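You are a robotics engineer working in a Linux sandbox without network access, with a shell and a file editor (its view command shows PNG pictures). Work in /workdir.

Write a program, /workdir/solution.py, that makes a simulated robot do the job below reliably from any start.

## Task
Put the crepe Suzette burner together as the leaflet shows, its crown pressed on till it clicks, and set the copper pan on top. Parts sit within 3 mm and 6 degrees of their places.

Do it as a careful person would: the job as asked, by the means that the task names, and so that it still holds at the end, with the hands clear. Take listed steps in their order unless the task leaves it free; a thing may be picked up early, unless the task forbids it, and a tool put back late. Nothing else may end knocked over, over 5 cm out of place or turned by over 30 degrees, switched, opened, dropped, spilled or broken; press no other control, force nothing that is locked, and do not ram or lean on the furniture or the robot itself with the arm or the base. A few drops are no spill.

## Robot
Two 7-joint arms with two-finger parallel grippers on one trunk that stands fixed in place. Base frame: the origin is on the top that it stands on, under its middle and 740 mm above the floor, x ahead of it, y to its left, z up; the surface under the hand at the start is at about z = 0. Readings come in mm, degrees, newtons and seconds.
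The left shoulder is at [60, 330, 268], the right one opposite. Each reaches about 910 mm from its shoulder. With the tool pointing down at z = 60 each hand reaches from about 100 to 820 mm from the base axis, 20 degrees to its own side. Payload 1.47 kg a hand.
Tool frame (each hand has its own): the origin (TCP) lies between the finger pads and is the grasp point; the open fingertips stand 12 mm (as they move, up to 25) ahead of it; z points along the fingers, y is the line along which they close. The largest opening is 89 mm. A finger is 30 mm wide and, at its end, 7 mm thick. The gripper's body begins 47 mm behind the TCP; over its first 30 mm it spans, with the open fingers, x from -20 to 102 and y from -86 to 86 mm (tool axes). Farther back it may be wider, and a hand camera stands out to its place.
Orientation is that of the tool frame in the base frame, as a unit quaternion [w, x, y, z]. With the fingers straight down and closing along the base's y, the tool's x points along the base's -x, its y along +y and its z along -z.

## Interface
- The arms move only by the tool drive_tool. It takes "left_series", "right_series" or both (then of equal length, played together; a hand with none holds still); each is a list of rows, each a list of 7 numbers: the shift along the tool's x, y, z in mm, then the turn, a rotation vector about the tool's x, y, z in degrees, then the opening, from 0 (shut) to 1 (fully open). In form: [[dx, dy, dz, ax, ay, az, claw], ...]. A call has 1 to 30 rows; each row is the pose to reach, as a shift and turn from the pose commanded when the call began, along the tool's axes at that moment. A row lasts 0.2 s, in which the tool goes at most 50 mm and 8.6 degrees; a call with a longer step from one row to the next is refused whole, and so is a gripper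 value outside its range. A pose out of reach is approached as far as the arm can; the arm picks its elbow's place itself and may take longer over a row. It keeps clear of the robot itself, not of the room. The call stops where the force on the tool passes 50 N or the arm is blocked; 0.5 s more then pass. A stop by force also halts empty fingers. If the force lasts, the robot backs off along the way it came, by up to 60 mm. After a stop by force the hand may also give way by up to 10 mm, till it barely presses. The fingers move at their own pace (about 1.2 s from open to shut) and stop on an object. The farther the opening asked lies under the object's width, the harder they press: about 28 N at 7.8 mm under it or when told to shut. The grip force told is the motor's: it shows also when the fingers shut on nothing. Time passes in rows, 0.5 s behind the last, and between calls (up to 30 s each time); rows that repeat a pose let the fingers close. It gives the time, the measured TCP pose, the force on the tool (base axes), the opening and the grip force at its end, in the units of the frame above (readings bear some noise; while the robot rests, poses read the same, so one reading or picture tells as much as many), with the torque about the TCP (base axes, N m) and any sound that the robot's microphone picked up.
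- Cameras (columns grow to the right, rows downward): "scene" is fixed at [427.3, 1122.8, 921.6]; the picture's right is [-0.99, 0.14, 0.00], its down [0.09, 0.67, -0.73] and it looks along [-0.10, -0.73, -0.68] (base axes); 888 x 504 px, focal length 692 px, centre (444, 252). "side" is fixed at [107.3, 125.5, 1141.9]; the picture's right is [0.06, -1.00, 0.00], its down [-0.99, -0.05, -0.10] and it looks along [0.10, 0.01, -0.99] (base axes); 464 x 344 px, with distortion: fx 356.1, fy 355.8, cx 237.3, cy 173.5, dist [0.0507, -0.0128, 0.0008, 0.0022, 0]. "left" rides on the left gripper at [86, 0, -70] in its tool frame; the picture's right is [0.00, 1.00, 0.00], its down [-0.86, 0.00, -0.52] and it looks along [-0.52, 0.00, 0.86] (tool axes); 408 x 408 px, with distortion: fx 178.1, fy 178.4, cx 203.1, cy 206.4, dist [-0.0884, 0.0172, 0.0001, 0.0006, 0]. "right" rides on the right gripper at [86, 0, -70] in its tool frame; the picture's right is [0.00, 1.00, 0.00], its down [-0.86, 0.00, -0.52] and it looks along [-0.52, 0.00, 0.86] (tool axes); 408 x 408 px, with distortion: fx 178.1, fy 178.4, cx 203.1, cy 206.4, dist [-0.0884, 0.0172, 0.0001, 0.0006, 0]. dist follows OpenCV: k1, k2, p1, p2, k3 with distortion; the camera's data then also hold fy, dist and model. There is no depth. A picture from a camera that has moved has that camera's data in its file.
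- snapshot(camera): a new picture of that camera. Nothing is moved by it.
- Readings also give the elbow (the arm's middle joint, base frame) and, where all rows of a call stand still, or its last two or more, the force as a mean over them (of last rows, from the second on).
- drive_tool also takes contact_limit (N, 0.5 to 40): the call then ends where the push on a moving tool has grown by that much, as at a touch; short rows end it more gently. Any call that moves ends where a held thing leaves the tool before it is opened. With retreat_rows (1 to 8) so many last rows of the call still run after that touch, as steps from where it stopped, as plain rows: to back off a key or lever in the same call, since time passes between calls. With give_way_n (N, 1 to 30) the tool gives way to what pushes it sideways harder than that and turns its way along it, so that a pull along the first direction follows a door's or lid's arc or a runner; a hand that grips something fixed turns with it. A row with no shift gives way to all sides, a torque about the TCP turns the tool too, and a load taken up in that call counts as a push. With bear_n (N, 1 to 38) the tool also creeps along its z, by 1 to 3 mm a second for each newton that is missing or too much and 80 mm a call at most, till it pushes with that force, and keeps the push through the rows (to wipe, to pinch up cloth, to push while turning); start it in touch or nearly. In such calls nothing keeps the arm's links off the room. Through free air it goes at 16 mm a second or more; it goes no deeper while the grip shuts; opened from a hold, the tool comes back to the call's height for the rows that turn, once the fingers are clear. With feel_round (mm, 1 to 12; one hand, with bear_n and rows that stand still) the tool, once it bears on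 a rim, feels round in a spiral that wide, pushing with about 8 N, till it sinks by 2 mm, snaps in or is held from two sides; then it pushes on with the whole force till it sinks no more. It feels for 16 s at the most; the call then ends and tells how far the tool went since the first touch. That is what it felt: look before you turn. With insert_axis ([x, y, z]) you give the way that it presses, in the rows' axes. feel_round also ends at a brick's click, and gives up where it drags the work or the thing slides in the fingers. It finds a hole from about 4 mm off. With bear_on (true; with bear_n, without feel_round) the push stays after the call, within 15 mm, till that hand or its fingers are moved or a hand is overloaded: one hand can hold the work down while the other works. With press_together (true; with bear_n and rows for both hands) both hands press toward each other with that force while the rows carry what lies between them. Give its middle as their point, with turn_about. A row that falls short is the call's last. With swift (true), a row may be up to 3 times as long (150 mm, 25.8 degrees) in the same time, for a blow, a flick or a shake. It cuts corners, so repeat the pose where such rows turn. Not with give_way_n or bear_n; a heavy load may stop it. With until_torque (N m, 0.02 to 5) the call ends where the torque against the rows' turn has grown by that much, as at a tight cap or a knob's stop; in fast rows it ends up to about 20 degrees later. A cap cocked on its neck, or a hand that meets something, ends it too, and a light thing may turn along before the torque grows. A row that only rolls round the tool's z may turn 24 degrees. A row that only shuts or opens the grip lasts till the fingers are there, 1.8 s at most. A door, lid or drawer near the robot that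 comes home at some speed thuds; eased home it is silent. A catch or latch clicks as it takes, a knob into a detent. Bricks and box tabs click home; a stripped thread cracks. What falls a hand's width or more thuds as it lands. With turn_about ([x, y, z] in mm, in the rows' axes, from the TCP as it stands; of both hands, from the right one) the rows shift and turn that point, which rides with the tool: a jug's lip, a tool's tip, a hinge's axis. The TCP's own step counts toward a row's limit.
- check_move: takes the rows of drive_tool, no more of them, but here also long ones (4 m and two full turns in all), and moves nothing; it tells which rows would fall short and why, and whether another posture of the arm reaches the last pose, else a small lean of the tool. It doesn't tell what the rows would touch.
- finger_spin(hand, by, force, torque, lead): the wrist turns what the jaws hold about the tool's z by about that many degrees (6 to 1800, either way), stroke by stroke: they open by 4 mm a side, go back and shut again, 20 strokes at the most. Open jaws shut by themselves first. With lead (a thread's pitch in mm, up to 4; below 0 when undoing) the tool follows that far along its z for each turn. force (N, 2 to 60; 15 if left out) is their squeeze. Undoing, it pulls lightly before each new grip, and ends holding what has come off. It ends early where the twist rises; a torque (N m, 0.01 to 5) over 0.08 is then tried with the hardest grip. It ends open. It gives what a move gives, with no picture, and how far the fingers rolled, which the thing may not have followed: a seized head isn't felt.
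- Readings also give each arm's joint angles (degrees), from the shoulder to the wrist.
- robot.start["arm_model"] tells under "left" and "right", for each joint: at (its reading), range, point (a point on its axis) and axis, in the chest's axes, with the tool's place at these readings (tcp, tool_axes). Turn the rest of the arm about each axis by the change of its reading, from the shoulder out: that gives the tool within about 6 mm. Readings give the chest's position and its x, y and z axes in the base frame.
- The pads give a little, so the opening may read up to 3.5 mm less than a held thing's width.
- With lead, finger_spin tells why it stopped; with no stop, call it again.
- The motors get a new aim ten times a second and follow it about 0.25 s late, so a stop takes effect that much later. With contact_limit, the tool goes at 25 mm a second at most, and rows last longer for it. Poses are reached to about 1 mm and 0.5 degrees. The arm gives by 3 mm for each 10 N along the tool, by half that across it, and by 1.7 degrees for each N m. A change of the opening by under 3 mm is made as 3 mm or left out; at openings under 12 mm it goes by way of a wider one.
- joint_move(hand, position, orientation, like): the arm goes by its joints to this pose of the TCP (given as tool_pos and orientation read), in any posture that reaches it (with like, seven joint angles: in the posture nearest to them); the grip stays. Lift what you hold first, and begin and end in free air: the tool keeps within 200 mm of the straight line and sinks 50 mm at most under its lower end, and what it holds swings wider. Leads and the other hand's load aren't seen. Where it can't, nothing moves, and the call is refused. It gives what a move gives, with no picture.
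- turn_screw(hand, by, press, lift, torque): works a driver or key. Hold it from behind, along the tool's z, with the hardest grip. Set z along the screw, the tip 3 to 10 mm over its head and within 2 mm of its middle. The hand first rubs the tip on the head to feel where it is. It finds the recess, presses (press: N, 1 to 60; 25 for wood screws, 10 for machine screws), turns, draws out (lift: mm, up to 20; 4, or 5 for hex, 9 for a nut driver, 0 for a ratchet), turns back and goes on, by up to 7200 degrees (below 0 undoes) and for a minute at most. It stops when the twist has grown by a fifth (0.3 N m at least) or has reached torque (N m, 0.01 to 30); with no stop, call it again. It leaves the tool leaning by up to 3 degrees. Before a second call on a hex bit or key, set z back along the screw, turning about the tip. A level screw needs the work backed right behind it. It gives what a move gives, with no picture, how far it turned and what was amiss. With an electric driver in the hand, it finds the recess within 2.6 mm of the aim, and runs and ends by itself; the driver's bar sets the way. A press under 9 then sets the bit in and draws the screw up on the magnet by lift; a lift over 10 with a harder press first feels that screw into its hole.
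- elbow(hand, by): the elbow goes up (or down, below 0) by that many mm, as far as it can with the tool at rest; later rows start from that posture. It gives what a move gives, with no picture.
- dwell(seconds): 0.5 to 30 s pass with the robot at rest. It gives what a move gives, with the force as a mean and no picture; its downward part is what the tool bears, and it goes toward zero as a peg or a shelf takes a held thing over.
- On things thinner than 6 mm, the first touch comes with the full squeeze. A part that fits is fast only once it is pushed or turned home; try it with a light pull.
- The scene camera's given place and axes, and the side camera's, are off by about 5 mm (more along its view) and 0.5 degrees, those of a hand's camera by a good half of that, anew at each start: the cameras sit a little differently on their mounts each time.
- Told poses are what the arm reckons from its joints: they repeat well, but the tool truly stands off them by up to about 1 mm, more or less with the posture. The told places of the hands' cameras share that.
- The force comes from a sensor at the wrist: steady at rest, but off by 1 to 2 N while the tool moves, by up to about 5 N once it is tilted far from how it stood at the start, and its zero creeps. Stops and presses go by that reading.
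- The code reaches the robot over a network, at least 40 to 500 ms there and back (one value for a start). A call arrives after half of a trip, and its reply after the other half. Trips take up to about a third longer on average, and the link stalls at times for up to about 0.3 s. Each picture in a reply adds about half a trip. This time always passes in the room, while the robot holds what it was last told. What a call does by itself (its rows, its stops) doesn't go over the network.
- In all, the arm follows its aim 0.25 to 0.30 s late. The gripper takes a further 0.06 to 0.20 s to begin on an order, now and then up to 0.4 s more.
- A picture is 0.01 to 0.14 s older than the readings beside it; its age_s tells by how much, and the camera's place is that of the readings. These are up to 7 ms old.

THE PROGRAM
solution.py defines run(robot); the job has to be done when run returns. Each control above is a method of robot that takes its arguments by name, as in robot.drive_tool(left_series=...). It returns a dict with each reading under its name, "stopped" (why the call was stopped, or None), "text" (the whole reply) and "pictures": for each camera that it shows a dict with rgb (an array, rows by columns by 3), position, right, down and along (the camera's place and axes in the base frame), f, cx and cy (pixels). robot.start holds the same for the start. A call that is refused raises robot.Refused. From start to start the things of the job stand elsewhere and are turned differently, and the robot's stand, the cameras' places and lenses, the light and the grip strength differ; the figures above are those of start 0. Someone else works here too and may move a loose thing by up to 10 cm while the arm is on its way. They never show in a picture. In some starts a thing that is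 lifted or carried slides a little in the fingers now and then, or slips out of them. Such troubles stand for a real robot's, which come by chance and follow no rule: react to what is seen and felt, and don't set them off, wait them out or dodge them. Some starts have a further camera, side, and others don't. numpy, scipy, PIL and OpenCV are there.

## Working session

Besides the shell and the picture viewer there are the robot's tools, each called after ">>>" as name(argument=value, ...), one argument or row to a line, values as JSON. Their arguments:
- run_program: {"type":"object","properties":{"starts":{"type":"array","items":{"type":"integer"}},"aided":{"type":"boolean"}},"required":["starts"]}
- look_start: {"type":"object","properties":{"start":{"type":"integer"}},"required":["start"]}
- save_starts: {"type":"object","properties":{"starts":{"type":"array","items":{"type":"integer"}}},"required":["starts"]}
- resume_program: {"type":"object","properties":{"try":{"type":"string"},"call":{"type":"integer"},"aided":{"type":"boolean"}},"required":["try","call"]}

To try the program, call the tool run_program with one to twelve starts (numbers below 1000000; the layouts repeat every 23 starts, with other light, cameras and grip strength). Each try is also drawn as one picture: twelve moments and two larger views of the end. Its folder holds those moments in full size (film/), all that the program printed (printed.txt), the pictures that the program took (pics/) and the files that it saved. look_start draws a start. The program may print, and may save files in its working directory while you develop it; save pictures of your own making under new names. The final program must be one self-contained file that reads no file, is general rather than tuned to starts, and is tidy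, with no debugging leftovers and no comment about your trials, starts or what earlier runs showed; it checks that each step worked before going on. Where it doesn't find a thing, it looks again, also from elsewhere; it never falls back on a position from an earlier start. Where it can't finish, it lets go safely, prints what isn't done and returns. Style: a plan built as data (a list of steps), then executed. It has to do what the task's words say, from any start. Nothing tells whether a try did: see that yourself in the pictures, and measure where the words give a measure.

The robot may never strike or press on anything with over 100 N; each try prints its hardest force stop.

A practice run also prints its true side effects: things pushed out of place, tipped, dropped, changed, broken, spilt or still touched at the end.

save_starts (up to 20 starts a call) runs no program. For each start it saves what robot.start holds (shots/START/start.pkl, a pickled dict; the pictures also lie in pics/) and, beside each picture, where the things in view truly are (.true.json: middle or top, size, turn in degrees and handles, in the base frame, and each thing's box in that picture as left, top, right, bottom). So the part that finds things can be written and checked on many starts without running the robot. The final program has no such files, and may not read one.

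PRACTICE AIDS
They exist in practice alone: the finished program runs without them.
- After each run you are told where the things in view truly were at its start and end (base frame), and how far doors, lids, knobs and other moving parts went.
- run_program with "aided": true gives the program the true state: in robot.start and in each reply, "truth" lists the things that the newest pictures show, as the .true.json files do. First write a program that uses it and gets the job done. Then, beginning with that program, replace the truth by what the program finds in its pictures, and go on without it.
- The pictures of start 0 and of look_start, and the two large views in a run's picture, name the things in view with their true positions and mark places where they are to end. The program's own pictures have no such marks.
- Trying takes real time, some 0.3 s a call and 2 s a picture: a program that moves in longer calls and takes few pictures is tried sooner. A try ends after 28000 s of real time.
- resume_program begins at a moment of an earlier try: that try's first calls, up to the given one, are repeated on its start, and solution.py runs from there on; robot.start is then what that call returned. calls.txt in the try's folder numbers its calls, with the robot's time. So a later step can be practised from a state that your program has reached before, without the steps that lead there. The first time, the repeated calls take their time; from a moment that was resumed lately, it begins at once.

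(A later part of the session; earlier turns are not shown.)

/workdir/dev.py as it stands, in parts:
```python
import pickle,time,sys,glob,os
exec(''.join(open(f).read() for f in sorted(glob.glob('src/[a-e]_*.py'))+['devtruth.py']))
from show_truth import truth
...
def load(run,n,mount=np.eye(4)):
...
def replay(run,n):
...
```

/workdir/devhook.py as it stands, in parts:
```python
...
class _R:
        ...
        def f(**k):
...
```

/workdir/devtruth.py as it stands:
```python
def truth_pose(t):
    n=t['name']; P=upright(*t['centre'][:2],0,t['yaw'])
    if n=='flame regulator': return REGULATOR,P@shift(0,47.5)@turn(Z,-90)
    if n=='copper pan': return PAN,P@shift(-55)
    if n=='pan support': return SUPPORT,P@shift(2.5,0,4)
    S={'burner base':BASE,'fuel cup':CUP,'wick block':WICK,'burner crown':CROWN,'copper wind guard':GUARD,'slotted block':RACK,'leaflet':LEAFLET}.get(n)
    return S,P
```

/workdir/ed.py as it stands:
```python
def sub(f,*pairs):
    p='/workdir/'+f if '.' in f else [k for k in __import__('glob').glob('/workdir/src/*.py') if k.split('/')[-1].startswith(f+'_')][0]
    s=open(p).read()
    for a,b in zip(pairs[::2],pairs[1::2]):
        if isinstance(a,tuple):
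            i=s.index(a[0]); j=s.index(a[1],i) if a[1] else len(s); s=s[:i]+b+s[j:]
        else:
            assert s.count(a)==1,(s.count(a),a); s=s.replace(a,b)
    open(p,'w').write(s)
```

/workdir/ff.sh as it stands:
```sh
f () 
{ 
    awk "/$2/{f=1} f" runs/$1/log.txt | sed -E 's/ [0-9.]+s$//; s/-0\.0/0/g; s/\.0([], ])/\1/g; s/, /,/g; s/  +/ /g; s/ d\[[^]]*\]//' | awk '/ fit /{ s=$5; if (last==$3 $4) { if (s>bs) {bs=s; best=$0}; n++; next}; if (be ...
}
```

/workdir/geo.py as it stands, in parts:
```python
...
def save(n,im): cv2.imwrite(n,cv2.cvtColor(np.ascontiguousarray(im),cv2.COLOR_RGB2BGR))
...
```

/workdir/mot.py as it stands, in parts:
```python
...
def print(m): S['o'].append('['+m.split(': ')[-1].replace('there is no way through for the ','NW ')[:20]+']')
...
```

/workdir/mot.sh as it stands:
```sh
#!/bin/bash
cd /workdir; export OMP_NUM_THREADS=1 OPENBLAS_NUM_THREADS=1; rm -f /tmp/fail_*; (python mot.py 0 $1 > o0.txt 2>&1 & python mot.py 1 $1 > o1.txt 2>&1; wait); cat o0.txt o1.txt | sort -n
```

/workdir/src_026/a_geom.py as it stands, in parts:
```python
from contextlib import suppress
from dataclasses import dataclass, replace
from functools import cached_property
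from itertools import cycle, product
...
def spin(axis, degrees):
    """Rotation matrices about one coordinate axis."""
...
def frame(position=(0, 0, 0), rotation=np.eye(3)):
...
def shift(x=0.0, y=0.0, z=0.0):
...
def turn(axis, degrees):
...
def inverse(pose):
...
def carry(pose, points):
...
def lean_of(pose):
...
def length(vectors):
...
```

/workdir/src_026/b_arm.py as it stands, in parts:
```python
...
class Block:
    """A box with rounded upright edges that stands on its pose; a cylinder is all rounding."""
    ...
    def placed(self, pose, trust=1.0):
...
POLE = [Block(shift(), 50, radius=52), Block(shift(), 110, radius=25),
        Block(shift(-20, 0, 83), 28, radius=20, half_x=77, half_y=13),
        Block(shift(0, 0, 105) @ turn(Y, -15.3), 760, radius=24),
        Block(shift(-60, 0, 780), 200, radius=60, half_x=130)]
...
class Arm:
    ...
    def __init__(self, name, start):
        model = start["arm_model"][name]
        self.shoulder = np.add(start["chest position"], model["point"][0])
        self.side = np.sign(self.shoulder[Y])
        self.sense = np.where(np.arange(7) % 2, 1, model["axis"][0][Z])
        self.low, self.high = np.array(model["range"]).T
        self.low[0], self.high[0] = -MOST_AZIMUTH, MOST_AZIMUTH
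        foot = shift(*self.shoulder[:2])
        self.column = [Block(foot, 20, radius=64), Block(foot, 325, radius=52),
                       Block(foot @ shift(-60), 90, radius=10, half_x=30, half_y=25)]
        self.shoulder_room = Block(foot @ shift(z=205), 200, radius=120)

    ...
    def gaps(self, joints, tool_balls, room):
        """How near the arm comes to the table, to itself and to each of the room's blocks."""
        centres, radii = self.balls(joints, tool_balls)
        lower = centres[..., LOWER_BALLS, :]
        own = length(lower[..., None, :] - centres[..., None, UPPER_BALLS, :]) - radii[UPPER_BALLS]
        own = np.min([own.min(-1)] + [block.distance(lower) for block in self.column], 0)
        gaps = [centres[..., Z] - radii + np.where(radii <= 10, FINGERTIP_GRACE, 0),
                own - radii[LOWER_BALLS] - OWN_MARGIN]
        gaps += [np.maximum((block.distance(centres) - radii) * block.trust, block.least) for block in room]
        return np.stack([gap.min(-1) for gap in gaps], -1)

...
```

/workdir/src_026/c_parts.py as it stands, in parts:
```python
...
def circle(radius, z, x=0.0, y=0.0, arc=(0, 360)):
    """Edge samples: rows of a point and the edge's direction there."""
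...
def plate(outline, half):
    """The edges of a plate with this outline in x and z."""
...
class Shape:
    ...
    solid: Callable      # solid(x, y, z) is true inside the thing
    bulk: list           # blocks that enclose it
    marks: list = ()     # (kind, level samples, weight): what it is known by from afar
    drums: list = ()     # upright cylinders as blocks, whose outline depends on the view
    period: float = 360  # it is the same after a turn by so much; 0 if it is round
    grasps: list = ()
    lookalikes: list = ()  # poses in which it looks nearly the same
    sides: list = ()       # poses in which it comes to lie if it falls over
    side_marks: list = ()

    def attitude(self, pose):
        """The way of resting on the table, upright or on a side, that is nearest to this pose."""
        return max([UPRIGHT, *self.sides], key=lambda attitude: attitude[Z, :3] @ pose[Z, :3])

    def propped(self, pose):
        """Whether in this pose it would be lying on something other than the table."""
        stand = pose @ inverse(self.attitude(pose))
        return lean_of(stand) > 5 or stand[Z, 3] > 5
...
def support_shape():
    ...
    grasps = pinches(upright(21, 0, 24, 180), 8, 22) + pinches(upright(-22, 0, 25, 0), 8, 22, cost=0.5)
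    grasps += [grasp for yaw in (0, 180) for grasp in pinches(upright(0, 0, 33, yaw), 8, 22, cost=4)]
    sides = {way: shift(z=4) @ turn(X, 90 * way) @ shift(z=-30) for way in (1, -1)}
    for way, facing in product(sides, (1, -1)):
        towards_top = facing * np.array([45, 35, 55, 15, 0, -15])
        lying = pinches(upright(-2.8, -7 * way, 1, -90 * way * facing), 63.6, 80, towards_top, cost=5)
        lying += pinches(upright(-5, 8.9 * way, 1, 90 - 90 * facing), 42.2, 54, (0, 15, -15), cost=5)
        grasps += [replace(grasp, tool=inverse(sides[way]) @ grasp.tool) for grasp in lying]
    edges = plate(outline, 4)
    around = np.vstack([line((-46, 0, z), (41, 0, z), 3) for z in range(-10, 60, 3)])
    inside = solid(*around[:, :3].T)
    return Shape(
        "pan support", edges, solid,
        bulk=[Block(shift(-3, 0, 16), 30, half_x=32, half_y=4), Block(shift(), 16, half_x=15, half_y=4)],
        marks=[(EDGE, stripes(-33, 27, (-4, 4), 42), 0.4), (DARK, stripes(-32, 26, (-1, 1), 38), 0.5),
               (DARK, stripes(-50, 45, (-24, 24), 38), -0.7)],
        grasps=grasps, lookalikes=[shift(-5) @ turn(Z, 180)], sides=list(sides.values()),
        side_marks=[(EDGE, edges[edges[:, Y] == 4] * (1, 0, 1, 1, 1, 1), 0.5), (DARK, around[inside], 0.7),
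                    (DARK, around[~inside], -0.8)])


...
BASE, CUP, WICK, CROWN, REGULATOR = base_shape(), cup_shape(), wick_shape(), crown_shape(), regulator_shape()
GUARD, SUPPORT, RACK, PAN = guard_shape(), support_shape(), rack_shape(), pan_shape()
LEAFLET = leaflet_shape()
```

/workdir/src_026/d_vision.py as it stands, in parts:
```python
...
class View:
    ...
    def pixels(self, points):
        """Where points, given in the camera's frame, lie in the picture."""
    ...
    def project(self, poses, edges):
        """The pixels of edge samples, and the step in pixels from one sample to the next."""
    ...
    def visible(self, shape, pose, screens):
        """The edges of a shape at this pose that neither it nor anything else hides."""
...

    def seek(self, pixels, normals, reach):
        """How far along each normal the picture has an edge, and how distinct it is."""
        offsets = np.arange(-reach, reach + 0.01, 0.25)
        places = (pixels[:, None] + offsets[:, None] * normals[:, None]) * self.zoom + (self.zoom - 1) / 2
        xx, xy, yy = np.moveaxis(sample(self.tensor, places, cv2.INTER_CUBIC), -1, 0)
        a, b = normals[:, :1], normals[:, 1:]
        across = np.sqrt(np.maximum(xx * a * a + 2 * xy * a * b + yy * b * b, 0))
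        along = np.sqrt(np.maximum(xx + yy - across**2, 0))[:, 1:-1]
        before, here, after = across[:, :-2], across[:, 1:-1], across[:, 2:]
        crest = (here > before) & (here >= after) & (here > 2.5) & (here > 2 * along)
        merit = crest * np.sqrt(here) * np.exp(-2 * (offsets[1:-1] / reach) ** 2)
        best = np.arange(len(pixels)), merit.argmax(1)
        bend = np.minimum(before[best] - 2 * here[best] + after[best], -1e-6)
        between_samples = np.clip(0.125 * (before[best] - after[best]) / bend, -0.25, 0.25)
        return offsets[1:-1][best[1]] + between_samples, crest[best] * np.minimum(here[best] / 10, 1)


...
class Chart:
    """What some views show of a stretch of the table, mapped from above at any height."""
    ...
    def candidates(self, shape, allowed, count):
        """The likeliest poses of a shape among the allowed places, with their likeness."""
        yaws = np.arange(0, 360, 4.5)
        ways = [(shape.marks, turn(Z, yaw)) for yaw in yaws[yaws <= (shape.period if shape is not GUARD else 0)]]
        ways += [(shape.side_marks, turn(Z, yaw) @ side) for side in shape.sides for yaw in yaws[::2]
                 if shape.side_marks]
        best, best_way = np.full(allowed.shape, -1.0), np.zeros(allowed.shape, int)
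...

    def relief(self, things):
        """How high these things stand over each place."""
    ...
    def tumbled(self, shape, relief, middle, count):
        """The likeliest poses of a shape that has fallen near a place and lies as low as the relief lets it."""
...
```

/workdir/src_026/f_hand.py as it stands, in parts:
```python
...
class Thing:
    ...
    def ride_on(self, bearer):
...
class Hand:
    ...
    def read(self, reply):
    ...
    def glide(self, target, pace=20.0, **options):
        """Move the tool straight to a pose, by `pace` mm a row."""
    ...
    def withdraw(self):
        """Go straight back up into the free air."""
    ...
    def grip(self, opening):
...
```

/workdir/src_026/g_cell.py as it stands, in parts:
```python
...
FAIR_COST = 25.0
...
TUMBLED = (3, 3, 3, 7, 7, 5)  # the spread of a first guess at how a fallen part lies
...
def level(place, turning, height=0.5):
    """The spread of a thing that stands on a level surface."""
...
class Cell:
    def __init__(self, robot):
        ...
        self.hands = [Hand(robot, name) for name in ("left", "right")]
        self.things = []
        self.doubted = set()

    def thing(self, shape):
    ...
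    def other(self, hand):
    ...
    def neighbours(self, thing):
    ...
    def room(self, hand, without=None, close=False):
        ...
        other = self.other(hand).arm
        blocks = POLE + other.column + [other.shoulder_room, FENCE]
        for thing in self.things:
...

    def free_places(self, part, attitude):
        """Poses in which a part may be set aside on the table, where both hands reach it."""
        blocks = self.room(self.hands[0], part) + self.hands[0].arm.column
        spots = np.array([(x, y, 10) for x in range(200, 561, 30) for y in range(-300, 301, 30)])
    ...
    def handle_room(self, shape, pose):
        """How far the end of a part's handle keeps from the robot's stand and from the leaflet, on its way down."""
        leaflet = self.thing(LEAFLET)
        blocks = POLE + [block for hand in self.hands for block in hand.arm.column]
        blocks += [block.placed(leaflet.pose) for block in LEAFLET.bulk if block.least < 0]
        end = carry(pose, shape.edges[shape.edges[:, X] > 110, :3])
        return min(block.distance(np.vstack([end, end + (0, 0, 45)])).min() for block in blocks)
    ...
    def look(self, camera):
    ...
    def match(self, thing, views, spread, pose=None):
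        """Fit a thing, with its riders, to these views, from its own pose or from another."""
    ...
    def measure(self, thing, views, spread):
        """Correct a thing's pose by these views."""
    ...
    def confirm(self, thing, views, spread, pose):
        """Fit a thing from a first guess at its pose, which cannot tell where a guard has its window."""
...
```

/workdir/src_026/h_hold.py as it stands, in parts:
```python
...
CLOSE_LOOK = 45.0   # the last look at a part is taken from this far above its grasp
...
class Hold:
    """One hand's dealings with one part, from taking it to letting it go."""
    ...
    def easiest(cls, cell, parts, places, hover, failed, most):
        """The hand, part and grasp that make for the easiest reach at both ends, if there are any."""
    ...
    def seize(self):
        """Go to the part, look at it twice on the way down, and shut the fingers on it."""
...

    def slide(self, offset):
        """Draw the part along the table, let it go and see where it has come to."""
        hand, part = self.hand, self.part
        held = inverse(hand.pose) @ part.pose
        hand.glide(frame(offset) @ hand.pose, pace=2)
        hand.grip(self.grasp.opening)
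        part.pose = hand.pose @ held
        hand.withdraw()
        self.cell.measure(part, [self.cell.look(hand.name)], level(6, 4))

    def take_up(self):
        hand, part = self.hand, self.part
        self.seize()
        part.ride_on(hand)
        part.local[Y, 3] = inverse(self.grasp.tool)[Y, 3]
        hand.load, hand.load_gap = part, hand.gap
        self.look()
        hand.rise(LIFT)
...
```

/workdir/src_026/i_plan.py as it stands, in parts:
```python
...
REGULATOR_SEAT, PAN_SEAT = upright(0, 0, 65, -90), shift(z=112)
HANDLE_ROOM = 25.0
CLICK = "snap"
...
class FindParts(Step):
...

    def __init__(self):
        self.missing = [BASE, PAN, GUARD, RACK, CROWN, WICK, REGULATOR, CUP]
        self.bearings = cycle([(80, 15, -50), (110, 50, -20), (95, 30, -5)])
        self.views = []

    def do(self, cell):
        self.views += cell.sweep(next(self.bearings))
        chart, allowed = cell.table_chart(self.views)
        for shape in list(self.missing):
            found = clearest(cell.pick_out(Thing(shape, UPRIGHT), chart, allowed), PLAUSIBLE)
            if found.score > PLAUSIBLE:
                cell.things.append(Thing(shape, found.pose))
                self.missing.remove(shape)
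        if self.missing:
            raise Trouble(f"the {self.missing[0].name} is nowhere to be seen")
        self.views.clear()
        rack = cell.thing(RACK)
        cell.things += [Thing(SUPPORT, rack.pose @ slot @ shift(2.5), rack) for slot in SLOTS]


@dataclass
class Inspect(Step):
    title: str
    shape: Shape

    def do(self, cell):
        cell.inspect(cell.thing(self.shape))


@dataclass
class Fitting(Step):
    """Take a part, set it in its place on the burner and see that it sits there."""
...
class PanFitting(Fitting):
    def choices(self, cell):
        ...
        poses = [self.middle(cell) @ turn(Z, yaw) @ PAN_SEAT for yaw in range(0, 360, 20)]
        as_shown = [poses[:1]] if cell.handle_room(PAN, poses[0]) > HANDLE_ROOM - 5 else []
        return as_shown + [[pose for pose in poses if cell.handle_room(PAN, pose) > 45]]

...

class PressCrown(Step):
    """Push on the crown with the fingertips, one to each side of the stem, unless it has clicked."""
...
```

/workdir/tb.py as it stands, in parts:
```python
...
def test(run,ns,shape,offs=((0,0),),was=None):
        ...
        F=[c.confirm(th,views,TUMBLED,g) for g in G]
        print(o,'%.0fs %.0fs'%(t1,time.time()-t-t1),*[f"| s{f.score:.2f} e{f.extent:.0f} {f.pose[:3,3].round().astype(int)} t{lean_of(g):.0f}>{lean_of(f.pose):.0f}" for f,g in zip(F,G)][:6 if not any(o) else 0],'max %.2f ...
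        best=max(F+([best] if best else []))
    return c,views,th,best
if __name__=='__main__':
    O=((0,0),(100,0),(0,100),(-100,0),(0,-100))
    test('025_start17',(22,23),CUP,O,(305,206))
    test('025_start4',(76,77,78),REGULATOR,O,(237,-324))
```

```bash
cd /workdir; python - <<'E'
from ed import sub
sub('b','''        self.shoulder_room =''','''        self.pedestal = self.column + [Block(foot, 160, radius=64), Block(foot, 92, radius=20, half_x=72, half_y=25)]
        self.shoulder_room =''',
'for block in self.column], 0)','for block in self.pedestal], 0)')
sub('g','POLE + other.column + [other','POLE + other.pedestal + [other',
'part) + self.hands[0].arm.column','part) + self.hands[0].arm.pedestal',
'''        blocks = POLE + [block for hand in self.hands for block in hand.arm.column]
        blocks += [block.placed(leaflet.pose) for block in LEAFLET.bulk if block.least < 0]
''','''        blocks = self.stand + [block.placed(leaflet.pose) for block in LEAFLET.bulk if block.least < 0]
''',
'''        self.things = []
''','''        self.stand = POLE + [block for hand in self.hands for block in hand.arm.pedestal]
        self.things = []
''')
sub('h',('    def slide(self, offset):','    def take_up'),'''    def slide(self, offset):
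        """Draw the part along the table, let it go and see where it has come to. The arm lags under the drag."""
        hand, part = self.hand, self.part
        held, asked = inverse(hand.pose) @ part.pose, hand.pose[:3, 3]
        goal = asked + offset
        for _ in range(3):
            short = goal - hand.pose[:3, 3]
            if length(short) > 3:
                hand.glide(frame(short) @ hand.pose, pace=2)
                asked = asked + short
        part.pose = hand.pose @ held
        hand.glide(frame(hand.pose[:3, 3] - asked) @ hand.pose, pace=2)
        hand.grip(self.grasp.opening)
        hand.withdraw()
        self.cell.measure(part, [self.cell.look(hand.name)], level(6, 4))

''')
sub('i','HANDLE_ROOM = 25.0','HANDLE_ROOM, MOST_SLIDE = 14.0, 44.0',
'> HANDLE_ROOM - 5 else','> HANDLE_ROOM - 5 else',
'if cell.handle_room(PAN, pose) > 45]]','if cell.handle_room(PAN, pose) > 35]]',
('    def __init__(self):\n        self.leeway','class PressCrown'),'''    def __init__(self):
        self.moved = np.zeros(3)

    def do(self, cell):
        base = cell.thing(BASE)
        for _ in range(2):
            slide = self.best_slide(cell, base)
            hold = slide.any() and Hold.easiest(cell, [base], [base.pose], CLOSE_LOOK, [], 2 * FAIR_COST)
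            if hold:
                hold.seize()
                before = base.pose
                hold.slide(slide)
                self.moved += (base.pose - before)[:3, 3]

    def best_slide(self, cell, base):
        blocks = cell.stand + [block.placed(near.pose) for near in cell.neighbours(base) for block in near.shape.bulk]

        def drawback(slide):
            pose = frame(slide) @ base.pose
            gap = min(block.distance(carry(pose, circle(90, 10)[:, :3])).min() for block in blocks)
            return (2 * length(slide) + slide.any() * (max(50 - gap, 0) + 1000 * (gap < 8))
                    + 20 * max(HANDLE_ROOM - cell.handle_room(REGULATOR, pose @ REGULATOR_SEAT), 0)
                    + 130 * (cell.handle_room(PAN, pose @ PAN_SEAT) < HANDLE_ROOM))

        slides = [spin(Z, bearing) @ (distance, 0, 0) for bearing in range(0, 360, 15)
                  for distance in np.linspace(9, MOST_SLIDE - 0.1, 6)]
        return min([np.zeros(3)] + [slide for slide in slides if length(self.moved + slide) < MOST_SLIDE],
                   key=drawback)


''')
E
. ./ff.sh; f 026_start30 'DROP pan support' | head -60 | cut -c1-150
```

```text
560 DROP pan support [99.88,22.01,93.13]
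562 drive l [486,210.9,142.6] F [1,0,0] gap 23.2 
564 drive l [486,210.9,142.5] F [1,0,0] gap 0 
564 PRINT set pan support 2 in its notch: the pan support is not where it was
565 drive l [485.5,210.9,181.1] F [1,0,0] gap 0 
568 joint l [442.8,201.5,239.8] F [1,0,0] gap 0 q [17,-13,1,128,1,64,58] dq 1.62 
572 joint l [471,279.4,239.5] F [0,0,0] gap 0 q [16,-7,-2,122,-15,71,-60] dq 4.65 
572 fit support v[113,114] s0.36 e202 err[1.7 -5.9 z0.1/-13 y-0.4 t0.0/66] x3
579 joint l [525.7,193.3,300.4] F [1,0,-1] gap 0 q [9,-9,4,119,9,57,149] dq 4.2 
579 fit support v[113,114,115] s0.40 e291 err[1.5 -5.5 z-0.5/-13 y-0.2 t0.0/66] x57
613 joint l [202.2,533.9,342.3] F [1,0,0] gap 0 q [-54,-45,-1,135,-1,90,1] dq 1.5 
616 joint r [517.7,-336.7,342.3] F [0,0,0] gap 88.7 q [-3,-10,2,111,0,72,-3] dq 0.85 
618 joint r [453.7,190.8,239.7] F [0,0,0] gap 88.7 q [47,24,6,87,-1,53,-7] dq 1.61 
621 joint r [431,231.5,240.1] F [0,0,0] gap 88.7 q [63,36,-4,68,-12,70,64] dq 1.04 
621 fit support v[116,117] s0.33 e152 err[13.1 -1.8 z-0.2/-13 y0.2 t0.1/66] x2
627 joint r [489.8,173.6,300.7] F [0,0,0] gap 88.7 q [44,32,3,65,11,75,-56] dq 2.4 
627 fit support v[116,117,118] s0.55 e52 err[-20.1 27.1 z23.7/70 y-57.9 t29.0/0] x56
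660 joint r [518.7,-342.9,384] F [0,0,1] gap 88.7 q [-6,-7,2,100,6,82,-28] dq 0.7 
662 joint r [203.3,-533.9,343.2] F [0,0,0] gap 88.7 q [-54,-45,-1,135,0,90,1] dq 1.5 
664 joint l [301.7,271.9,341.2] F [0,0,-1] gap 0 q [-2,-50,9,138,8,87,-10] dq 0.72 
666 joint l [104.7,73.9,329.5] F [1,0,0] gap 0 q [47,-56,19,141,19,85,-21] dq 0.42 
668 joint l [170.4,94.5,330] F [1,0,0] gap 0 q [46,-52,11,142,11,82,-12] dq 0.4 
671 joint l [311.1,262.7,330] F [0,0,0] gap 0 q [28,-51,-8,142,-7,81,8] dq 1.51 
673 joint l [284.8,459.9,330.2] F [0,0,0] gap 0 q [-3,-54,-16,141,-15,84,17] dq 1.47 
675 joint l [201.9,533.1,342.4] F [0,0,0] gap 0 q [-54,-45,-1,135,0,90,1] dq 1.3 
677 joint r [302.7,-270.8,341.2] F [0,0,0] gap 88.7 q [-2,-50,9,138,9,87,-10] dq 0.92 
679 joint r [105.2,-74.4,330.1] F [0,0,1] gap 88.7 q [47,-55,19,141,18,85,-21] dq 0.3 
681 joint r [171.2,-94.1,329.8] F [0,0,0] gap 88.7 q [46,-52,11,142,11,82,-13] dq 0.8 
684 joint r [310.9,-262.3,330.3] F [0,0,0] gap 88.7 q [28,-51,-8,142,-7,81,8] dq 1.41 
686 joint r [284.5,-460,330.2] F [0,0,0] gap 88.7 q [-3,-54,-16,142,-15,83,17] dq 1.47 
688 joint r [202.7,-533,343.1] F [0,0,0] gap 88.7 q [-54,-45,-1,135,0,90,0] dq 1.5 
688 fit support v[119,120,121,122,123,124,125,126,127,128] s0.23 e206 err[352.2 251.4 z0.1/4 y-167 t0.0/0] x2
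697 joint l [628.9,766.3,240.1] F [1,0,0] gap 0 q [-37,40,-1,63,0,62,3] dq 0.58 
699 joint l [620.9,781.1,240.4] F [1,0,0] gap 0 q [-39,42,-2,60,7,65,-23] dq 0.54 
699 fit support v[129,130] s0.45 e145 err[370.7 234.1 z-0.6/4 y12.9 t0.0/0] x5
703 joint l [619.9,758.8,299.5] F [0,0,0] gap 0 q [-36,38,-3,57,1,71,2] dq 1.58 
703 fit support v[129,130,131] s0.45 e212 err[358.7 392.5 z15.8/4 y-65.2 t105.9/0] x58
736 joint l [201.6,533.7,341.8] F [0,0,0] gap 0 q [-53,-45,-1,135,-1,90,1] dq 1.6 
739 joint l [350.6,301.9,175.2] F [0,0,-1] gap 0 q [-5,-33,10,155,7,58,-20] dq 0.89 
743 joint l [390.2,255.4,175.8] F [1,0,0] gap 0 q [3,-25,2,152,20,51,93] dq 1.58 
749 joint l [410.2,313.7,175.7] F [0,0,0] gap 0 q [6,-27,2,155,-15,43,-122] dq 0.86 
749 fit support v[132,133,134] s0.16 e329 err[-19.6 32.6 z26.7/70 y-55.3 t27.0/0] x1
749 PRINT set pan support 2 in its notch: the pan support is not where it was
752 joint l [359.5,332.3,239.8] F [0,0,-1] gap 0 q [6,-35,-5,146,-3,69,-57] dq 0.24 
756 joint l [360.4,249,239.4] F [0,0,0] gap 0 q [9,-27,-3,141,13,73,62] dq 1.48 
756 fit support v[135,136] s0.45 e78 err[73.1 -87.9 z0/4 y90.6 t0.0/0] x4
763 joint l [444.2,290.7,298.9] F [0,0,0] gap 0 q [41,-34,-28,137,-22,61,-156] dq 0.36 
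763 fit support v[135,136,137] s0.41 e140 err[112 127.2 z37.4/70 y-156.6 t149.3/0] x57
797 joint l [202.3,533.4,342.2] F [0,0,-1] gap 0 q [-54,-45,-1,135,-1,90,1] dq 1.4 
800 joint r [516.8,-300.3,341.3] F [0,0,0] gap 88.7 q [-2,-10,5,110,0,72,-10] dq 0.14 
803 joint r [376,242.2,240.4] F [0,0,0] gap 88.7 q [49,26,13,86,-1,55,-19] dq 1.52 
807 joint r [335.9,290.2,240.3] F [0,0,0] gap 88.7 q [72,40,-2,60,-13,75,73] dq 0.53 
807 fit support v[138,139] s0.35 e166 err[6.5 3.2 z0.4/-13 y14.9 t0.0/66] x3
811 joint r [337.8,252.4,300] F [0,0,0] gap 88.7 q [68,23,-2,79,-7,64,29] dq 2.13 
811 fit support v[138,139,140] s0.34 e239 err[6.6 3.2 z0.6/-13 y13.9 t0.0/66] x57
844 joint r [507.5,-299.9,370.5] F [0,0,0] gap 88.7 q [7,-11,-2,107,-3,77,14] dq 0.45 
846 joint r [202.4,-533.3,342.6] F [0,0,0] gap 88.7 q [-54,-45,-1,135,0,90,1] dq 1.4 
848 joint l [301.7,271.2,340.9] F [0,0,0] gap 0 q [-2,-50,9,138,8,87,-9] dq 0.77 
850 joint l [104.6,74.1,329.3] F [0,0,0] gap 0 q [47,-55,20,141,18,85,-21] dq 0.45 
852 joint l [169.6,94.8,329.5] F [0,0,-1] gap 0 q [46,-52,12,142,11,82,-12] dq 0.3 
```

```bash
cd /workdir; . ./ff.sh; f 026_start33 'DROP pan support' | grep -v "joint\|drive" | head -70 | cut -c1-150
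```

```text
538 DROP pan support [-77.27,229.26,61.29]
541 PRINT set pan support 2 in its notch: the pan support is not where it was
549 fit support v[112,113] s0.37 e198 err[-1.2 -17.4 z0/16 y0.9 t0.1/0] x7
556 fit support v[112,113,114] s0.57 e303 err[-23.5 -1.3 z9.0/4 y0.4 t33.8/0] x60
600 fit support v[115,116] s0.43 e169 err[0.3 3.5 z60.7/16 y-0.2 t1.0/0] x6
603 fit support v[115,116,117] s0.55 e245 err[-4.3 -1.6 z22.7/4 y-177.5 t17.5/0] x59
667 fit support v[118,119,120,121,122,123,124,125,126,127] s0.41 e55 err[270.7 -550.4 z-0.3/70 y-79 t0.1/0] x6
682 fit support v[128,129] s0.28 e139 err[279 -538.1 z-0.1/70 y-79.4 t0.0/0] x7
690 fit support v[128,129,130] s0.33 e170 err[238.3 -639.3 z15.4/70 y146.3 t102.8/0] x61
737 fit support v[131,132,133] s0.44 e213 err[-23.6 -1.3 z8.5/4 y0.5 t33.5/0] x3
737 --- no choice
737 --- choice left cost 22.97 grasp 46 tilt 45.0
749 fit support v[134] s0.54 e58 err[-22.9 -1.3 z7.8/4 y0.5 t33.1/0] x1
749 fit block v[134] s0.83 e313 err[0.8 0.3 z0.1/0 y0.8 t0.1/0] x1
753 fit support v[135] s0.64 e63 err[-22.5 -1.1 z7.3/4 y0 t31.5/0] x1
753 fit support v[134,135] s0.59 e119 err[-22.1 -1.2 z7.8/4 y0 t31.3/0] x1
758 fit support v[136] s0.93 e42 err[-24.2 -1.2 z1.0/4 y0 t28.3/0] x6
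758 held z 6.61 off [-1.1,0,0.2,0.2,2.7,-0.1]
760 fit support v[137] s0.79 e67 err[-26.6 -1.5 z24.3/32 y0 t28.4/0] x6
760 held z 24.26 off [-9.4,0.3,9.3,0,2.6,-0.4]
767 --- choice left cost 22.8 grasp 48 tilt 35.0
770 fit support v[138] s0.41 e43 err[-24.6 -5.7 z-6.2/4 y0.2 t29.1/0] x1
770 fit block v[138] s0.81 e357 err[0.6 0.5 z-0.1/0 y0.8 t0.0/0] x1
775 fit support v[139] s0.33 e6 err[-24.5 -2.1 z-6.4/4 y1.9 t28.0/0] x1
775 fit support v[138,139] s0.58 e24 err[-24.7 -2.5 z-7.3/4 y0.2 t28.2/0] x1
784 PRINT set pan support 2 in its notch: the fingers have missed the pan support
784 --- no choice
784 --- choice left cost 24.24 grasp 46 tilt 45.0
790 fit support v[140] s0.50 e93 err[-29.7 -6.8 z-4.8/4 y-0.6 t26.3/0] x1
790 fit block v[140] s0.79 e314 err[0.6 0.5 z0.1/0 y1 t0.0/0] x1
794 fit support v[141] s0.14 e15 err[-24 -4.5 z-8.0/4 y1.1 t29.2/0] x1
794 PRINT set pan support 2 in its notch: the pan support is not where it was
803 fit support v[142,143] s0.29 e178 err[-27.7 -5.5 z-6.4/4 y-1 t26.9/0] x2
807 fit support v[142,143,144] s0.46 e284 err[21.1 32.2 z21.9/16 y-174.3 t37.4/0] x56
853 fit support v[145,146] s0.34 e159 err[-28.1 -5.2 z-5.3/4 y0.2 t25.7/0] x3
856 fit support v[145,146,147] s0.45 e274 err[23.4 -10.6 z34.5/4 y-86.4 t84.5/0] x57
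920 fit support v[148,149,150,151,152,153,154,155,156,157] s0.30 e58 err[264.6 -613 z4.1/70 y108.6 t90.0/0] x6
938 fit support v[158,159] s0.09 e142 err[445.9 316.6 z0/16 y-97.8 t0.0/0] x1
941 fit support v[158,159,160] s0.38 e232 err[344.6 342 z-3.3/70 y41.5 t40.2/0] x55
989 fit support v[161,162,163] s0.21 e442 err[20.5 37.4 z23.4/16 y-175.3 t36.6/0] x1
989 PRINT set pan support 2 in its notch: the pan support is not where it was
997 fit support v[164,165] s0.32 e204 err[-3.6 -21.5 z0.1/16 y-1.4 t0.0/0] x5
1005 fit support v[164,165,166] s0.32 e357 err[80.6 21 z6.0/16 y-177.7 t55.9/0] x59
1050 fit support v[167,168] s0.21 e176 err[22 30 z21.3/16 y-170.5 t37.0/0] x1
1059 fit support v[167,168,169] s0.36 e184 err[5.2 10.7 z32.9/4 y-93 t118.3/0] x55
1122 fit support v[170,171,172,173,174,175,176,177,178,179] s0.33 e93 err[255.3 -535.7 z-0.2/70 y100.7 t0.0/0] x6
1139 fit support v[180,181] s0.18 e175 err[332.4 -578.9 z0.1/70 y45 t0.0/0] x3
1144 fit support v[180,181,182] s0.36 e288 err[290.4 -516 z19.6/70 y-130.5 t77.4/0] x58
1190 fit support v[183,184,185] s0.16 e354 err[11.7 10.8 z47.2/4 y-88.4 t117.1/0] x1
1190 PRINT set pan support 2 in its notch: the pan support is not where it was
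1199 fit support v[186,187] s0.21 e119 err[-66.6 71.7 z-0.1/70 y131.4 t0.1/0] x4
1206 fit support v[186,187,188] s0.30 e257 err[26.5 26 z17.7/16 y-84.2 t98.0/0] x57
1251 fit support v[189,190] s0.34 e152 err[-0.3 -16.1 z0/16 y13.1 t0.0/0] x5
1254 fit support v[189,190,191] s0.39 e298 err[-18.3 -2.3 z33.8/16 y-88.4 t82.9/0] x59
1319 fit support v[192,193,194,195,196,197,198,199,200,201] s0.29 e58 err[264.5 -612.9 z4.1/70 y108.7 t90.0/0] x6
1332 fit support v[202,203] s0.32 e122 err[301.2 -592.2 z3.9/70 y-63.9 t90.0/0] x6
1340 fit support v[202,203,204] s0.46 e150 err[241.6 -732.3 z14.0/70 y143.5 t102.4/0] x60
1399 fit support v[205,206,207] s0.12 e249 err[247.4 -735.9 z13.6/70 y144.9 t102.2/0] x1
1399 PRINT set pan support 2 in its notch: the pan support is not where it was
1409 fit support v[208,209] s0.32 e129 err[246.5 -734.4 z13.5/70 y144.1 t102.3/0] x7
1418 fit support v[208,209,210] s0.52 e147 err[173 -734.5 z-0.9/70 y144.6 t88.7/0] x59
1479 fit support v[211,212,213,214,215,216,217,218,219,220] s0.35 e90 err[255.2 -535.5 z-0.2/70 y100.7 t0.0/0] x6
1493 fit support v[221,222] s0.20 e176 err[333.1 -560.2 z0.1/70 y50 t0.0/0] x5
1498 fit support v[221,222,223] s0.36 e270 err[290.5 -521.9 z18.8/70 y-131.8 t77.4/0] x59
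1549 fit support v[224,225,226] s0.14 e257 err[174.7 -734 z3.6/70 y144.4 t90.0/0] x1
1549 PRINT set pan support 2 in its notch: the pan support is not where it was
1552 PRINT Not done: set pan support 2 in its notch; set pan support 3 in its notch; set the pan on top; take the hands away
```

```bash
cd /workdir; (./mot.sh > mot_out.txt 2>&1 &); python - <<'E'
exec(open('dev.py').read())
ims=[]
for run,ns in (('026_start30',(113,114,115,116)),('026_start33',(112,113,114,115))):
    for n in ns:
        c,v=replay(run,n)
        T=[t for t in v.p['truth'] if t['name'].startswith('pan support')]
        if n==ns[0]:
            for t in T: print(t)
        p=np.array([485,206,20.]) if run.endswith('30') else c.thing(RACK).pose[:3,3]+(0,0,25)
        uv=v.pixels(carry(inverse(v.pose),p[None]))[0].astype(int)
        im=np.pad(v.rgb,((60,60),(60,60),(0,0)))[uv[1]:uv[1]+120,uv[0]:uv[0]+120]
        ims.append(cv2.resize((255*np.clip(im/215.,0,1)**.6).astype(np.uint8),None,fx=3,fy=3,interpolation=cv2.INTER_CUBIC))
from PIL import Image
Image.fromarray(np.vstack([np.hstack(ims[:4]),np.hstack(ims[4:])])).save('v/a.png')
E
```

```text
{'name': 'pan support', 'centre': [315.0, 548.0, 29.0], 'size': [64.0, 8.0, 49.0], 'yaw': -114.0, 'tilt': 0, 'foot_top_z': [4.0, 53.0]}
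{'name': 'pan support', 'centre': [403.0, 261.0, 95.0], 'size': [64.0, 8.0, 49.0], 'yaw': 66.0, 'tilt': 0, 'foot_top_z': [70.0, 119.0]}
{'name': 'pan support', 'centre': [485.0, 206.0, 26.0], 'size': [64.0, 8.0, 49.0], 'yaw': -74.0, 'tilt': 66, 'foot_top_z': [-13.0, 65.0]}
{'name': 'pan support', 'centre': [277.0, 384.0, 29.0], 'size': [64.0, 8.0, 49.0], 'yaw': -85.0, 'tilt': 0, 'foot_top_z': [4.0, 53.0]}
{'name': 'pan support', 'centre': [328.0, 378.0, 41.0], 'size': [64.0, 8.0, 49.0], 'yaw': -87.0, 'tilt': 0, 'foot_top_z': [16.0, 65.0]}
{'name': 'pan support', 'centre': [450.0, 191.0, 95.0], 'size': [64.0, 8.0, 49.0], 'yaw': 36.0, 'tilt': 0, 'foot_top_z': [70.0, 119.0]}
```

View /workdir/v/a.png

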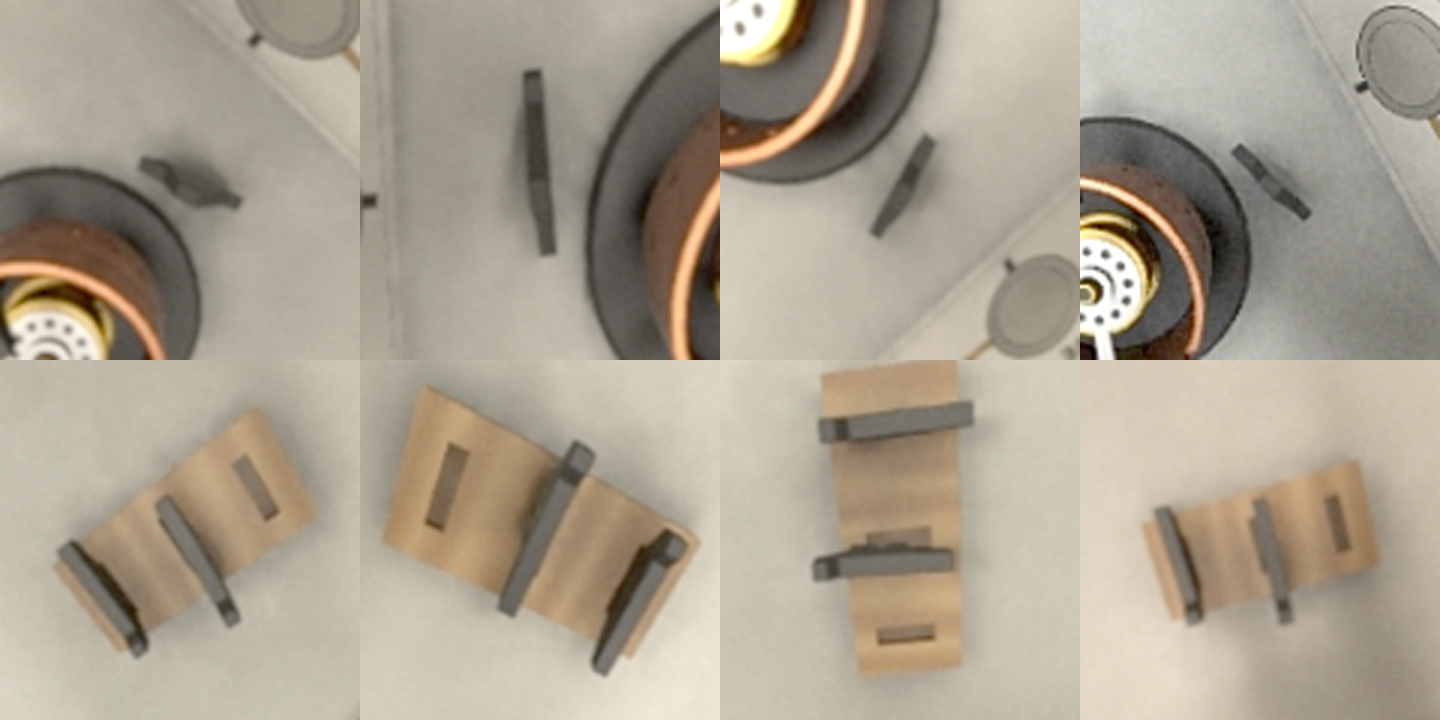

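```bash
cd /workdir; cat devtruth.py; python - <<'E'
from ed import sub
sub('a','from contextlib import suppress\n','from contextlib import suppress\nfrom copy import copy\n')
sub('c','''    edges = plate(outline, 4)
''','''    on_edge = [turn(Y, angle) @ shift(-x, 0, -z) for angle, x, z in ((66, 14.6, 0), (-56.6, -14.6, 0), (186.8, 22.5, 49))]
    edges = plate(outline, 4)
''','sides=list(sides.values()),','sides=[*sides.values(), *on_edge],',
'''    side_marks: list = ()
''','''    side_marks: list = ()  # what it is known by when it lies flat
''')
sub('d','''        ways += [(shape.side_marks, turn(Z, yaw) @ side) for side in shape.sides for yaw in yaws[::2]
''','''        ways += [(shape.side_marks, turn(Z, yaw) @ side) for side in shape.sides[:2] for yaw in yaws[::2]
''',
'''    def seek(self''','''    def without(self, things):
        """This view with the edges of these things wiped out."""
        view, kept = copy(self), np.ones(self.tensor.shape[:2], np.float32)
        for thing in things:
            pixels, steps = self.project(inverse(self.pose) @ thing.pose, self.visible(thing.shape, thing.pose, ()))
            dashes = (pixels[:, None] + steps[:, None] * [[-0.5], [0.5]] + 0.5) * self.zoom
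            cv2.polylines(kept, list(np.int32(dashes)), False, 0, 3 * self.zoom)
        view.tensor = self.tensor * cv2.GaussianBlur(kept, (0, 0), 1)[..., None]
        vars(view).pop("fields", None)
        return view

    def seek(self''')
E
python - <<'E'
exec(open('/workdir/dev.py').read().replace("glob.glob('src","glob.glob('/workdir/src"))
for s in SUPPORT.sides: print(carry(s,SUPPORT.edges[:,:3])[:,2].min().round(2), np.sort(carry(s,SUPPORT.edges[:,:3])[:,2])[[10,25]].round(2), lean_of(s))
E
cat > sg.py <<'E'
exec(open('dev.py').read())
def test(run,ns,shape,was,offs=((0,0),),wipe=True):
    R=[replay(run,n) for n in ns]; c=R[-1][0]; views=[v for _,v in R]
    th=min([t for t in c.things if t.shape is shape],key=lambda t:length(t.pose[:2,3]-was)); th.ride_on(None)
    T=min([t for v in views for t in v.p['truth'] if truth_pose(t)[0] is shape],key=lambda t:length(np.subtract(t['centre'][:2],was)))
    print(run,ns,T['centre'],T['yaw'],T['tilt'])
    place=np.array(was,float); t=time.time(); bare=[v.without(c.neighbours(th)) for v in views] if wipe else views
    chart=Chart(bare,place-330,place+330); rel=chart.relief(c.neighbours(th)); mid=(shape.edges[:,:3].min(0)+shape.edges[:,:3].max(0))/2
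    for o in offs:
        t=time.time(); G=list(chart.tumbled(shape,rel,place+o,6)); t1=time.time()-t
        F=[c.confirm(th,bare,TUMBLED,g) for g in G]; H=[c.match(th,views,level(1,1),f.pose) for f in F]
        print(o,'%.0fs %.0fs'%(t1,time.time()-t-t1),*[f"| s{f.score:.2f}/{h.score:.2f} e{f.extent:.0f} d{length(carry(f.pose,mid)-T['centre']):.0f} t{lean_of(f.pose):.0f}" for f,h in zip(F,H)][:6 if not any(o) else 0],'max %.2f'%max(F).score)
    return c,views,bare,th
if __name__=='__main__':
    O=((0,0),(100,0),(0,100),(-100,0),(0,-100))
    test('026_start30',(113,114,115),SUPPORT,(486,211),O)
    test('026_start33',(112,113,114),SUPPORT,(328,385),O)
    test('025_start17',(22,23),CUP,(305,206),O)
    test('025_start4',(76,77,78),REGULATOR,(237,-324),O)
E
python sg.py
```

```text
def truth_pose(t):
    n=t['name']; P=upright(*t['centre'][:2],0,t['yaw'])
    if n=='flame regulator': return REGULATOR,P@shift(0,47.5)@turn(Z,-90)
    if n=='copper pan': return PAN,P@shift(-55)
    if n=='pan support': return SUPPORT,P@shift(2.5,0,4)
    S={'burner base':BASE,'fuel cup':CUP,'wick block':WICK,'burner crown':CROWN,'copper wind guard':GUARD,'slotted block':RACK,'leaflet':LEAFLET}.get(n)
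    return S,P
-0.0 [-0. -0.] 90.0
-0.0 [-0. -0.] 90.0
-0.02 [0.   1.45] 66.0
-0.02 [0.   1.85] 56.599999999999994
-0.01 [0.   0.58] 173.2
Still running in the background as job /tmp/bash_jobs.1000/bd29c483ec55 (pid 14458).
```

```bash
cd /workdir; cat /tmp/bash_jobs.1000/bd29c483ec55/stdout | tail; cat mot_out.txt; top -bn1 | head -12
```

```text
(100, 0) 11s 1s max 0.44
(0, 100) 12s 1s max 0.39
(-100, 0) 13s 1s max 0.28
(0, -100) 12s 1s max 0.32
025_start4 (76, 77, 78) [189.0, -302.0, 53.0] -115.0 40
(0, 0) 18s 2s | s0.48/0.80 e915 d1 t40 | s0.47/0.80 e896 d1 t40 | s0.47/0.80 e907 d1 t40 | s0.28/0.80 e904 d5 t40 | s0.15/0.19 e745 d47 t70 | s0.12/0.17 e841 d38 t53 max 0.48
(100, 0) 9s 2s max 0.20
(0, 100) 10s 2s max 0.24
(-100, 0) 10s 2s max 0.31
(0, -100) 10s 2s max 0.20
0 cL6 bL4 cL3 rL2 gL3 sL7 sL4 sL6 pR7 | way4290 high0.34 lean2 x123 n88 none0 t0/23
1 cL6 bL9 cL6 rL2 gL1 sL6 sR7 sR4 pR4 | way4930 high0.40 lean8 x-35 n117 none0 t2/36
2 cL8 bL3 cL1 bL4 slide[-16.   0.] rL9 gL1 sL3 sL4 sL3 pL8 | way3433 high0.49 lean5 x40 n69 none0 t0/22
3 cR2 bL5 cL4 rR7 gR1 sL4 sL6 sL4 pL13/ | way5821 high0.63 lean61 x143 n94 none0 t5/30
4 cL5 bL3 cL3 bL10 slide[44.  0.] rL8 gL1 sR4 sL6 sL3 pR6 | way3887 high0.38 lean2 x172 n84 none0 t5/41
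5 cL3 bL3 cL1 rL6 gR5 sR3 sR5 sL3 pR4 | way4121 high0.35 lean2 x32 n90 none0 t5/41
6 cR4 bR2 cR6 rR3 gL1 sR3 sL19 sL23 sR3 pL5 | way4228 high0.34 lean3 x31 n98 none0 t1/57
7 cL4 bL2 cL1 rL8 gL1 sL3 sL3 sL3 pL2 | way4523 high0.37 lean4 x115 n79 none0 t0/31
8 cL7 bL3 cL2 rL3 gL1 sL3 sR3 sL5 pR6 | way4595 high0.37 lean1 x-0 n89 none0 t1/40
9 cR7 bR3 cL9 bR4 slide[-22.   6.] rR1 gR5 sR3 sR4 sR4 pR5 | way5087 high0.32 lean1 x28 n95 none0 t1/43
10 cR2 bL5 cL3 rL2 gL1 sL3 sL4 sR5 pR3 | way3765 high0.39 lean2 x179 n77 none0 t0/35
11 cR3 bL6 cL1 rR5 gR1 sL3 sL3 sL4 pL9 | way3396 high0.51 lean2 x122 n75 none0 t2/40
12 cR3 bL5 cL3 rL9 gR1 sL6 sL5 sL4 pR13 | way4189 high0.42 lean3 x182 n93 none0 t0/46
13 cL6 bL2 cL6 rL1 gL0 sR6 sL7 sL6 pR6 | way4923 high0.37 lean5 x-22 n105 none0 t6/60
14 cL5 bL3 cL1 rL3 gL1 sL6 sL6 sL9 pL12 | way4172 high0.46 lean4 x108 n73 none0 t1/41
15 cR5 bR3 cL3 rL1 gR4 sL5 sL4 sL6 pR9 | way4548 high0.47 lean5 x16 n93 none0 t1/43
16 cL4 bL8 cL1 rL4 gL1 sL3 sL3 sL4 pR5 | way3497 high0.46 lean3 x184 n74 none0 t0/40
17 cR5 bL6 cL4 rR4 gL1 sL3 sL4 sL3 pL13 | way3699 high0.38 lean2 x143 n78 none0 t0/42
18 cL3 bL2 cL1 rL5 gR1 sL3 sR4 sL7 pR7 | way3305 high0.43 lean3 x69 n81 none0 t1/41
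19 cL8^/ bL4 cL4 rL5 gL1 sL4 sL5 sL5 pR11 | way4633 high0.55 lean32 x114 n81 none0 t1/44
20 cL7 bL4 cL1 rL3 gL1 sL3 sL4 sL3 pL13 | way3261 high0.58 lean3 x136 n66 none0 t0/43
21 cL6 bL3 cL1 rL4 gL1 sL5 sL5 sL6 pR18^/ | way4813 high0.56 lean96 x155 n83 none0 t1/33
22 cL5 bL3 cL2 rR3 gL1 sL4 sL3 sL4 pR6 | way4007 high0.42 lean3 x162 n81 none0 t0/27
top - 22:08:19 up  7:08,  0 users,  load average: 0.99, 2.16, 2.19
Tasks: 80 total, 1 running, 79 sleep, 0 d-sleep, 0 stopped, 0 zombie
%Cpu(s):  0.0 us,  0.0 sy,  0.0 ni,100.0 id,  0.0 wa,  0.0 hi,  0.0 si,  0.0 st 
MiB Mem :   3984.7 total,   3330.5 free,    358.6 used,    534.0 buff/cache     
MiB Swap:      0.0 total,      0.0 free,      0.0 used.   3626.2 avail Mem 

  PID USER      PR  NI    VIRT    RES    SHR S  %CPU  %MEM     TIME+ COMMAND
    1 root      10 -10   66156  14116   9956 S   0.0   0.3   1:59.93 process_a+
    2 root      20   0       0      0      0 S   0.0   0.0   0:00.00 kthreadd
    3 root      20   0       0      0      0 S   0.0   0.0   0:00.00 pool_work+
    4 root       0 -20       0      0      0 I   0.0   0.0   0:00.00 kworker/R+
    5 root       0 -20       0      0      0 I   0.0   0.0   0:00.00 kworker/R+
```

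```bash
cd /workdir; cat /tmp/bash_jobs.1000/bd29c483ec55/stdout | tail -25 | head -16;  python - <<'E'
import pickle
R=pickle.load(open('/tmp/fp0.pkl','rb'))+pickle.load(open('/tmp/fp1.pkl','rb'))
for run,n,row in R:
    if int(run.split('start')[1])>27 and run!='026_start30':
        T=[(i,r) for i,r in enumerate(row) if r[0]]; F=[r for r in row if not r[0]]
        print(' ',run,n,*[f'T#{i} l{r[1]:.2f} s{r[2]:.2f} e{r[3]:.0f}' for i,r in T[:1]] or ['MISSING'],'| F l%.2f s%.2f'%(max(r[1] for r in F),max(r[2] for r in F)), 'sum %.2f'%max(r[1]+r[2] for r in F))
E
```

```text
-0.01 [0.   0.58] 173.2
026_start30 (113, 114, 115) [485.0, 206.0, 26.0] -74.0 66
(0, 0) 52s 3s | s0.17/0.21 e338 d46 t50 | s0.18/0.19 e336 d26 t57 | s0.16/0.17 e319 d22 t49 | s0.13/0.16 e279 d54 t138 | s0.19/0.19 e292 d25 t128 | s0.17/0.18 e344 d31 t55 max 0.19
(100, 0) 49s 2s max 0.32
(0, 100) 73s 2s max 0.24
(-100, 0) 32s 2s max 0.23
(0, -100) 53s 2s max 0.19
026_start33 (112, 113, 114) [328.0, 378.0, 41.0] -87.0 0
(0, 0) 44s 2s | s0.31/0.31 e359 d10 t60 | s0.17/0.18 e318 d43 t58 | s0.26/0.31 e350 d8 t54 | s0.41/0.41 e338 d14 t25 | s0.21/0.25 e341 d26 t53 | s0.23/0.26 e342 d19 t43 max 0.41
(100, 0) 55s 2s max 0.30
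(0, 100) 42s 1s max 0.21
(-100, 0) 32s 1s max 0.26
(0, -100) 32s 1s max 0.27
025_start17 (22, 23) [297.0, 209.0, 26.0] 90.0 24
(0, 0) 12s 1s | s0.72/0.80 e331 d1 t24 | s0.71/0.80 e330 d1 t24 | s0.46/0.52 e338 d9 t7 | s0.39/0.42 e339 d7 t12 | s0.34/0.30 e195 d6 t86 | s0.70/0.79 e331 d1 t24 max 0.72
(100, 0) 11s 1s max 0.44
  026_start28 burner crown T#0 l0.62 s0.37 e411 | F l0.19 s0.19 sum 0.38
  026_start28 wick block T#0 l0.52 s0.29 e311 | F l0.30 s0.23 sum 0.49
  026_start28 flame regulator T#0 l0.69 s0.29 e1441 | F l0.56 s0.12 sum 0.68
  026_start28 fuel cup T#0 l0.48 s0.25 e486 | F l0.36 s0.21 sum 0.57
  026_start32 burner crown T#0 l0.77 s0.54 e338 | F l0.26 s0.41 sum 0.67
  026_start32 wick block T#0 l0.72 s0.43 e328 | F l0.37 s0.24 sum 0.60
  026_start32 flame regulator T#0 l0.70 s0.49 e1394 | F l0.50 s0.12 sum 0.61
  026_start32 fuel cup T#0 l0.51 s0.37 e435 | F l0.39 s0.24 sum 0.63
  026_start34 burner crown T#0 l0.66 s0.43 e315 | F l0.32 s0.37 sum 0.64
  026_start34 wick block T#0 l0.35 s0.31 e266 | F l0.34 s0.29 sum 0.63
  026_start34 flame regulator T#0 l0.67 s0.48 e1107 | F l0.59 s0.23 sum 0.82
  026_start34 fuel cup T#0 l0.60 s0.53 e538 | F l0.28 s0.25 sum 0.54
  026_start33 burner crown T#0 l0.57 s0.49 e273 | F l0.25 s0.27 sum 0.51
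  026_start33 wick block T#0 l0.65 s0.63 e287 | F l0.49 s0.27 sum 0.75
  026_start33 flame regulator T#0 l0.61 s0.41 e843 | F l0.52 s0.12 sum 0.62
  026_start33 fuel cup T#0 l0.71 s0.51 e407 | F l0.34 s0.28 sum 0.57
  026_start40 burner crown T#0 l0.79 s0.64 e311 | F l0.24 s0.36 sum 0.61
  026_start40 wick block T#0 l0.67 s0.53 e247 | F l0.37 s0.22 sum 0.57
  026_start40 flame regulator T#0 l0.83 s0.58 e946 | F l0.53 s0.21 sum 0.74
  026_start40 fuel cup T#0 l0.59 s0.53 e446 | F l0.31 s0.25 sum 0.56
```

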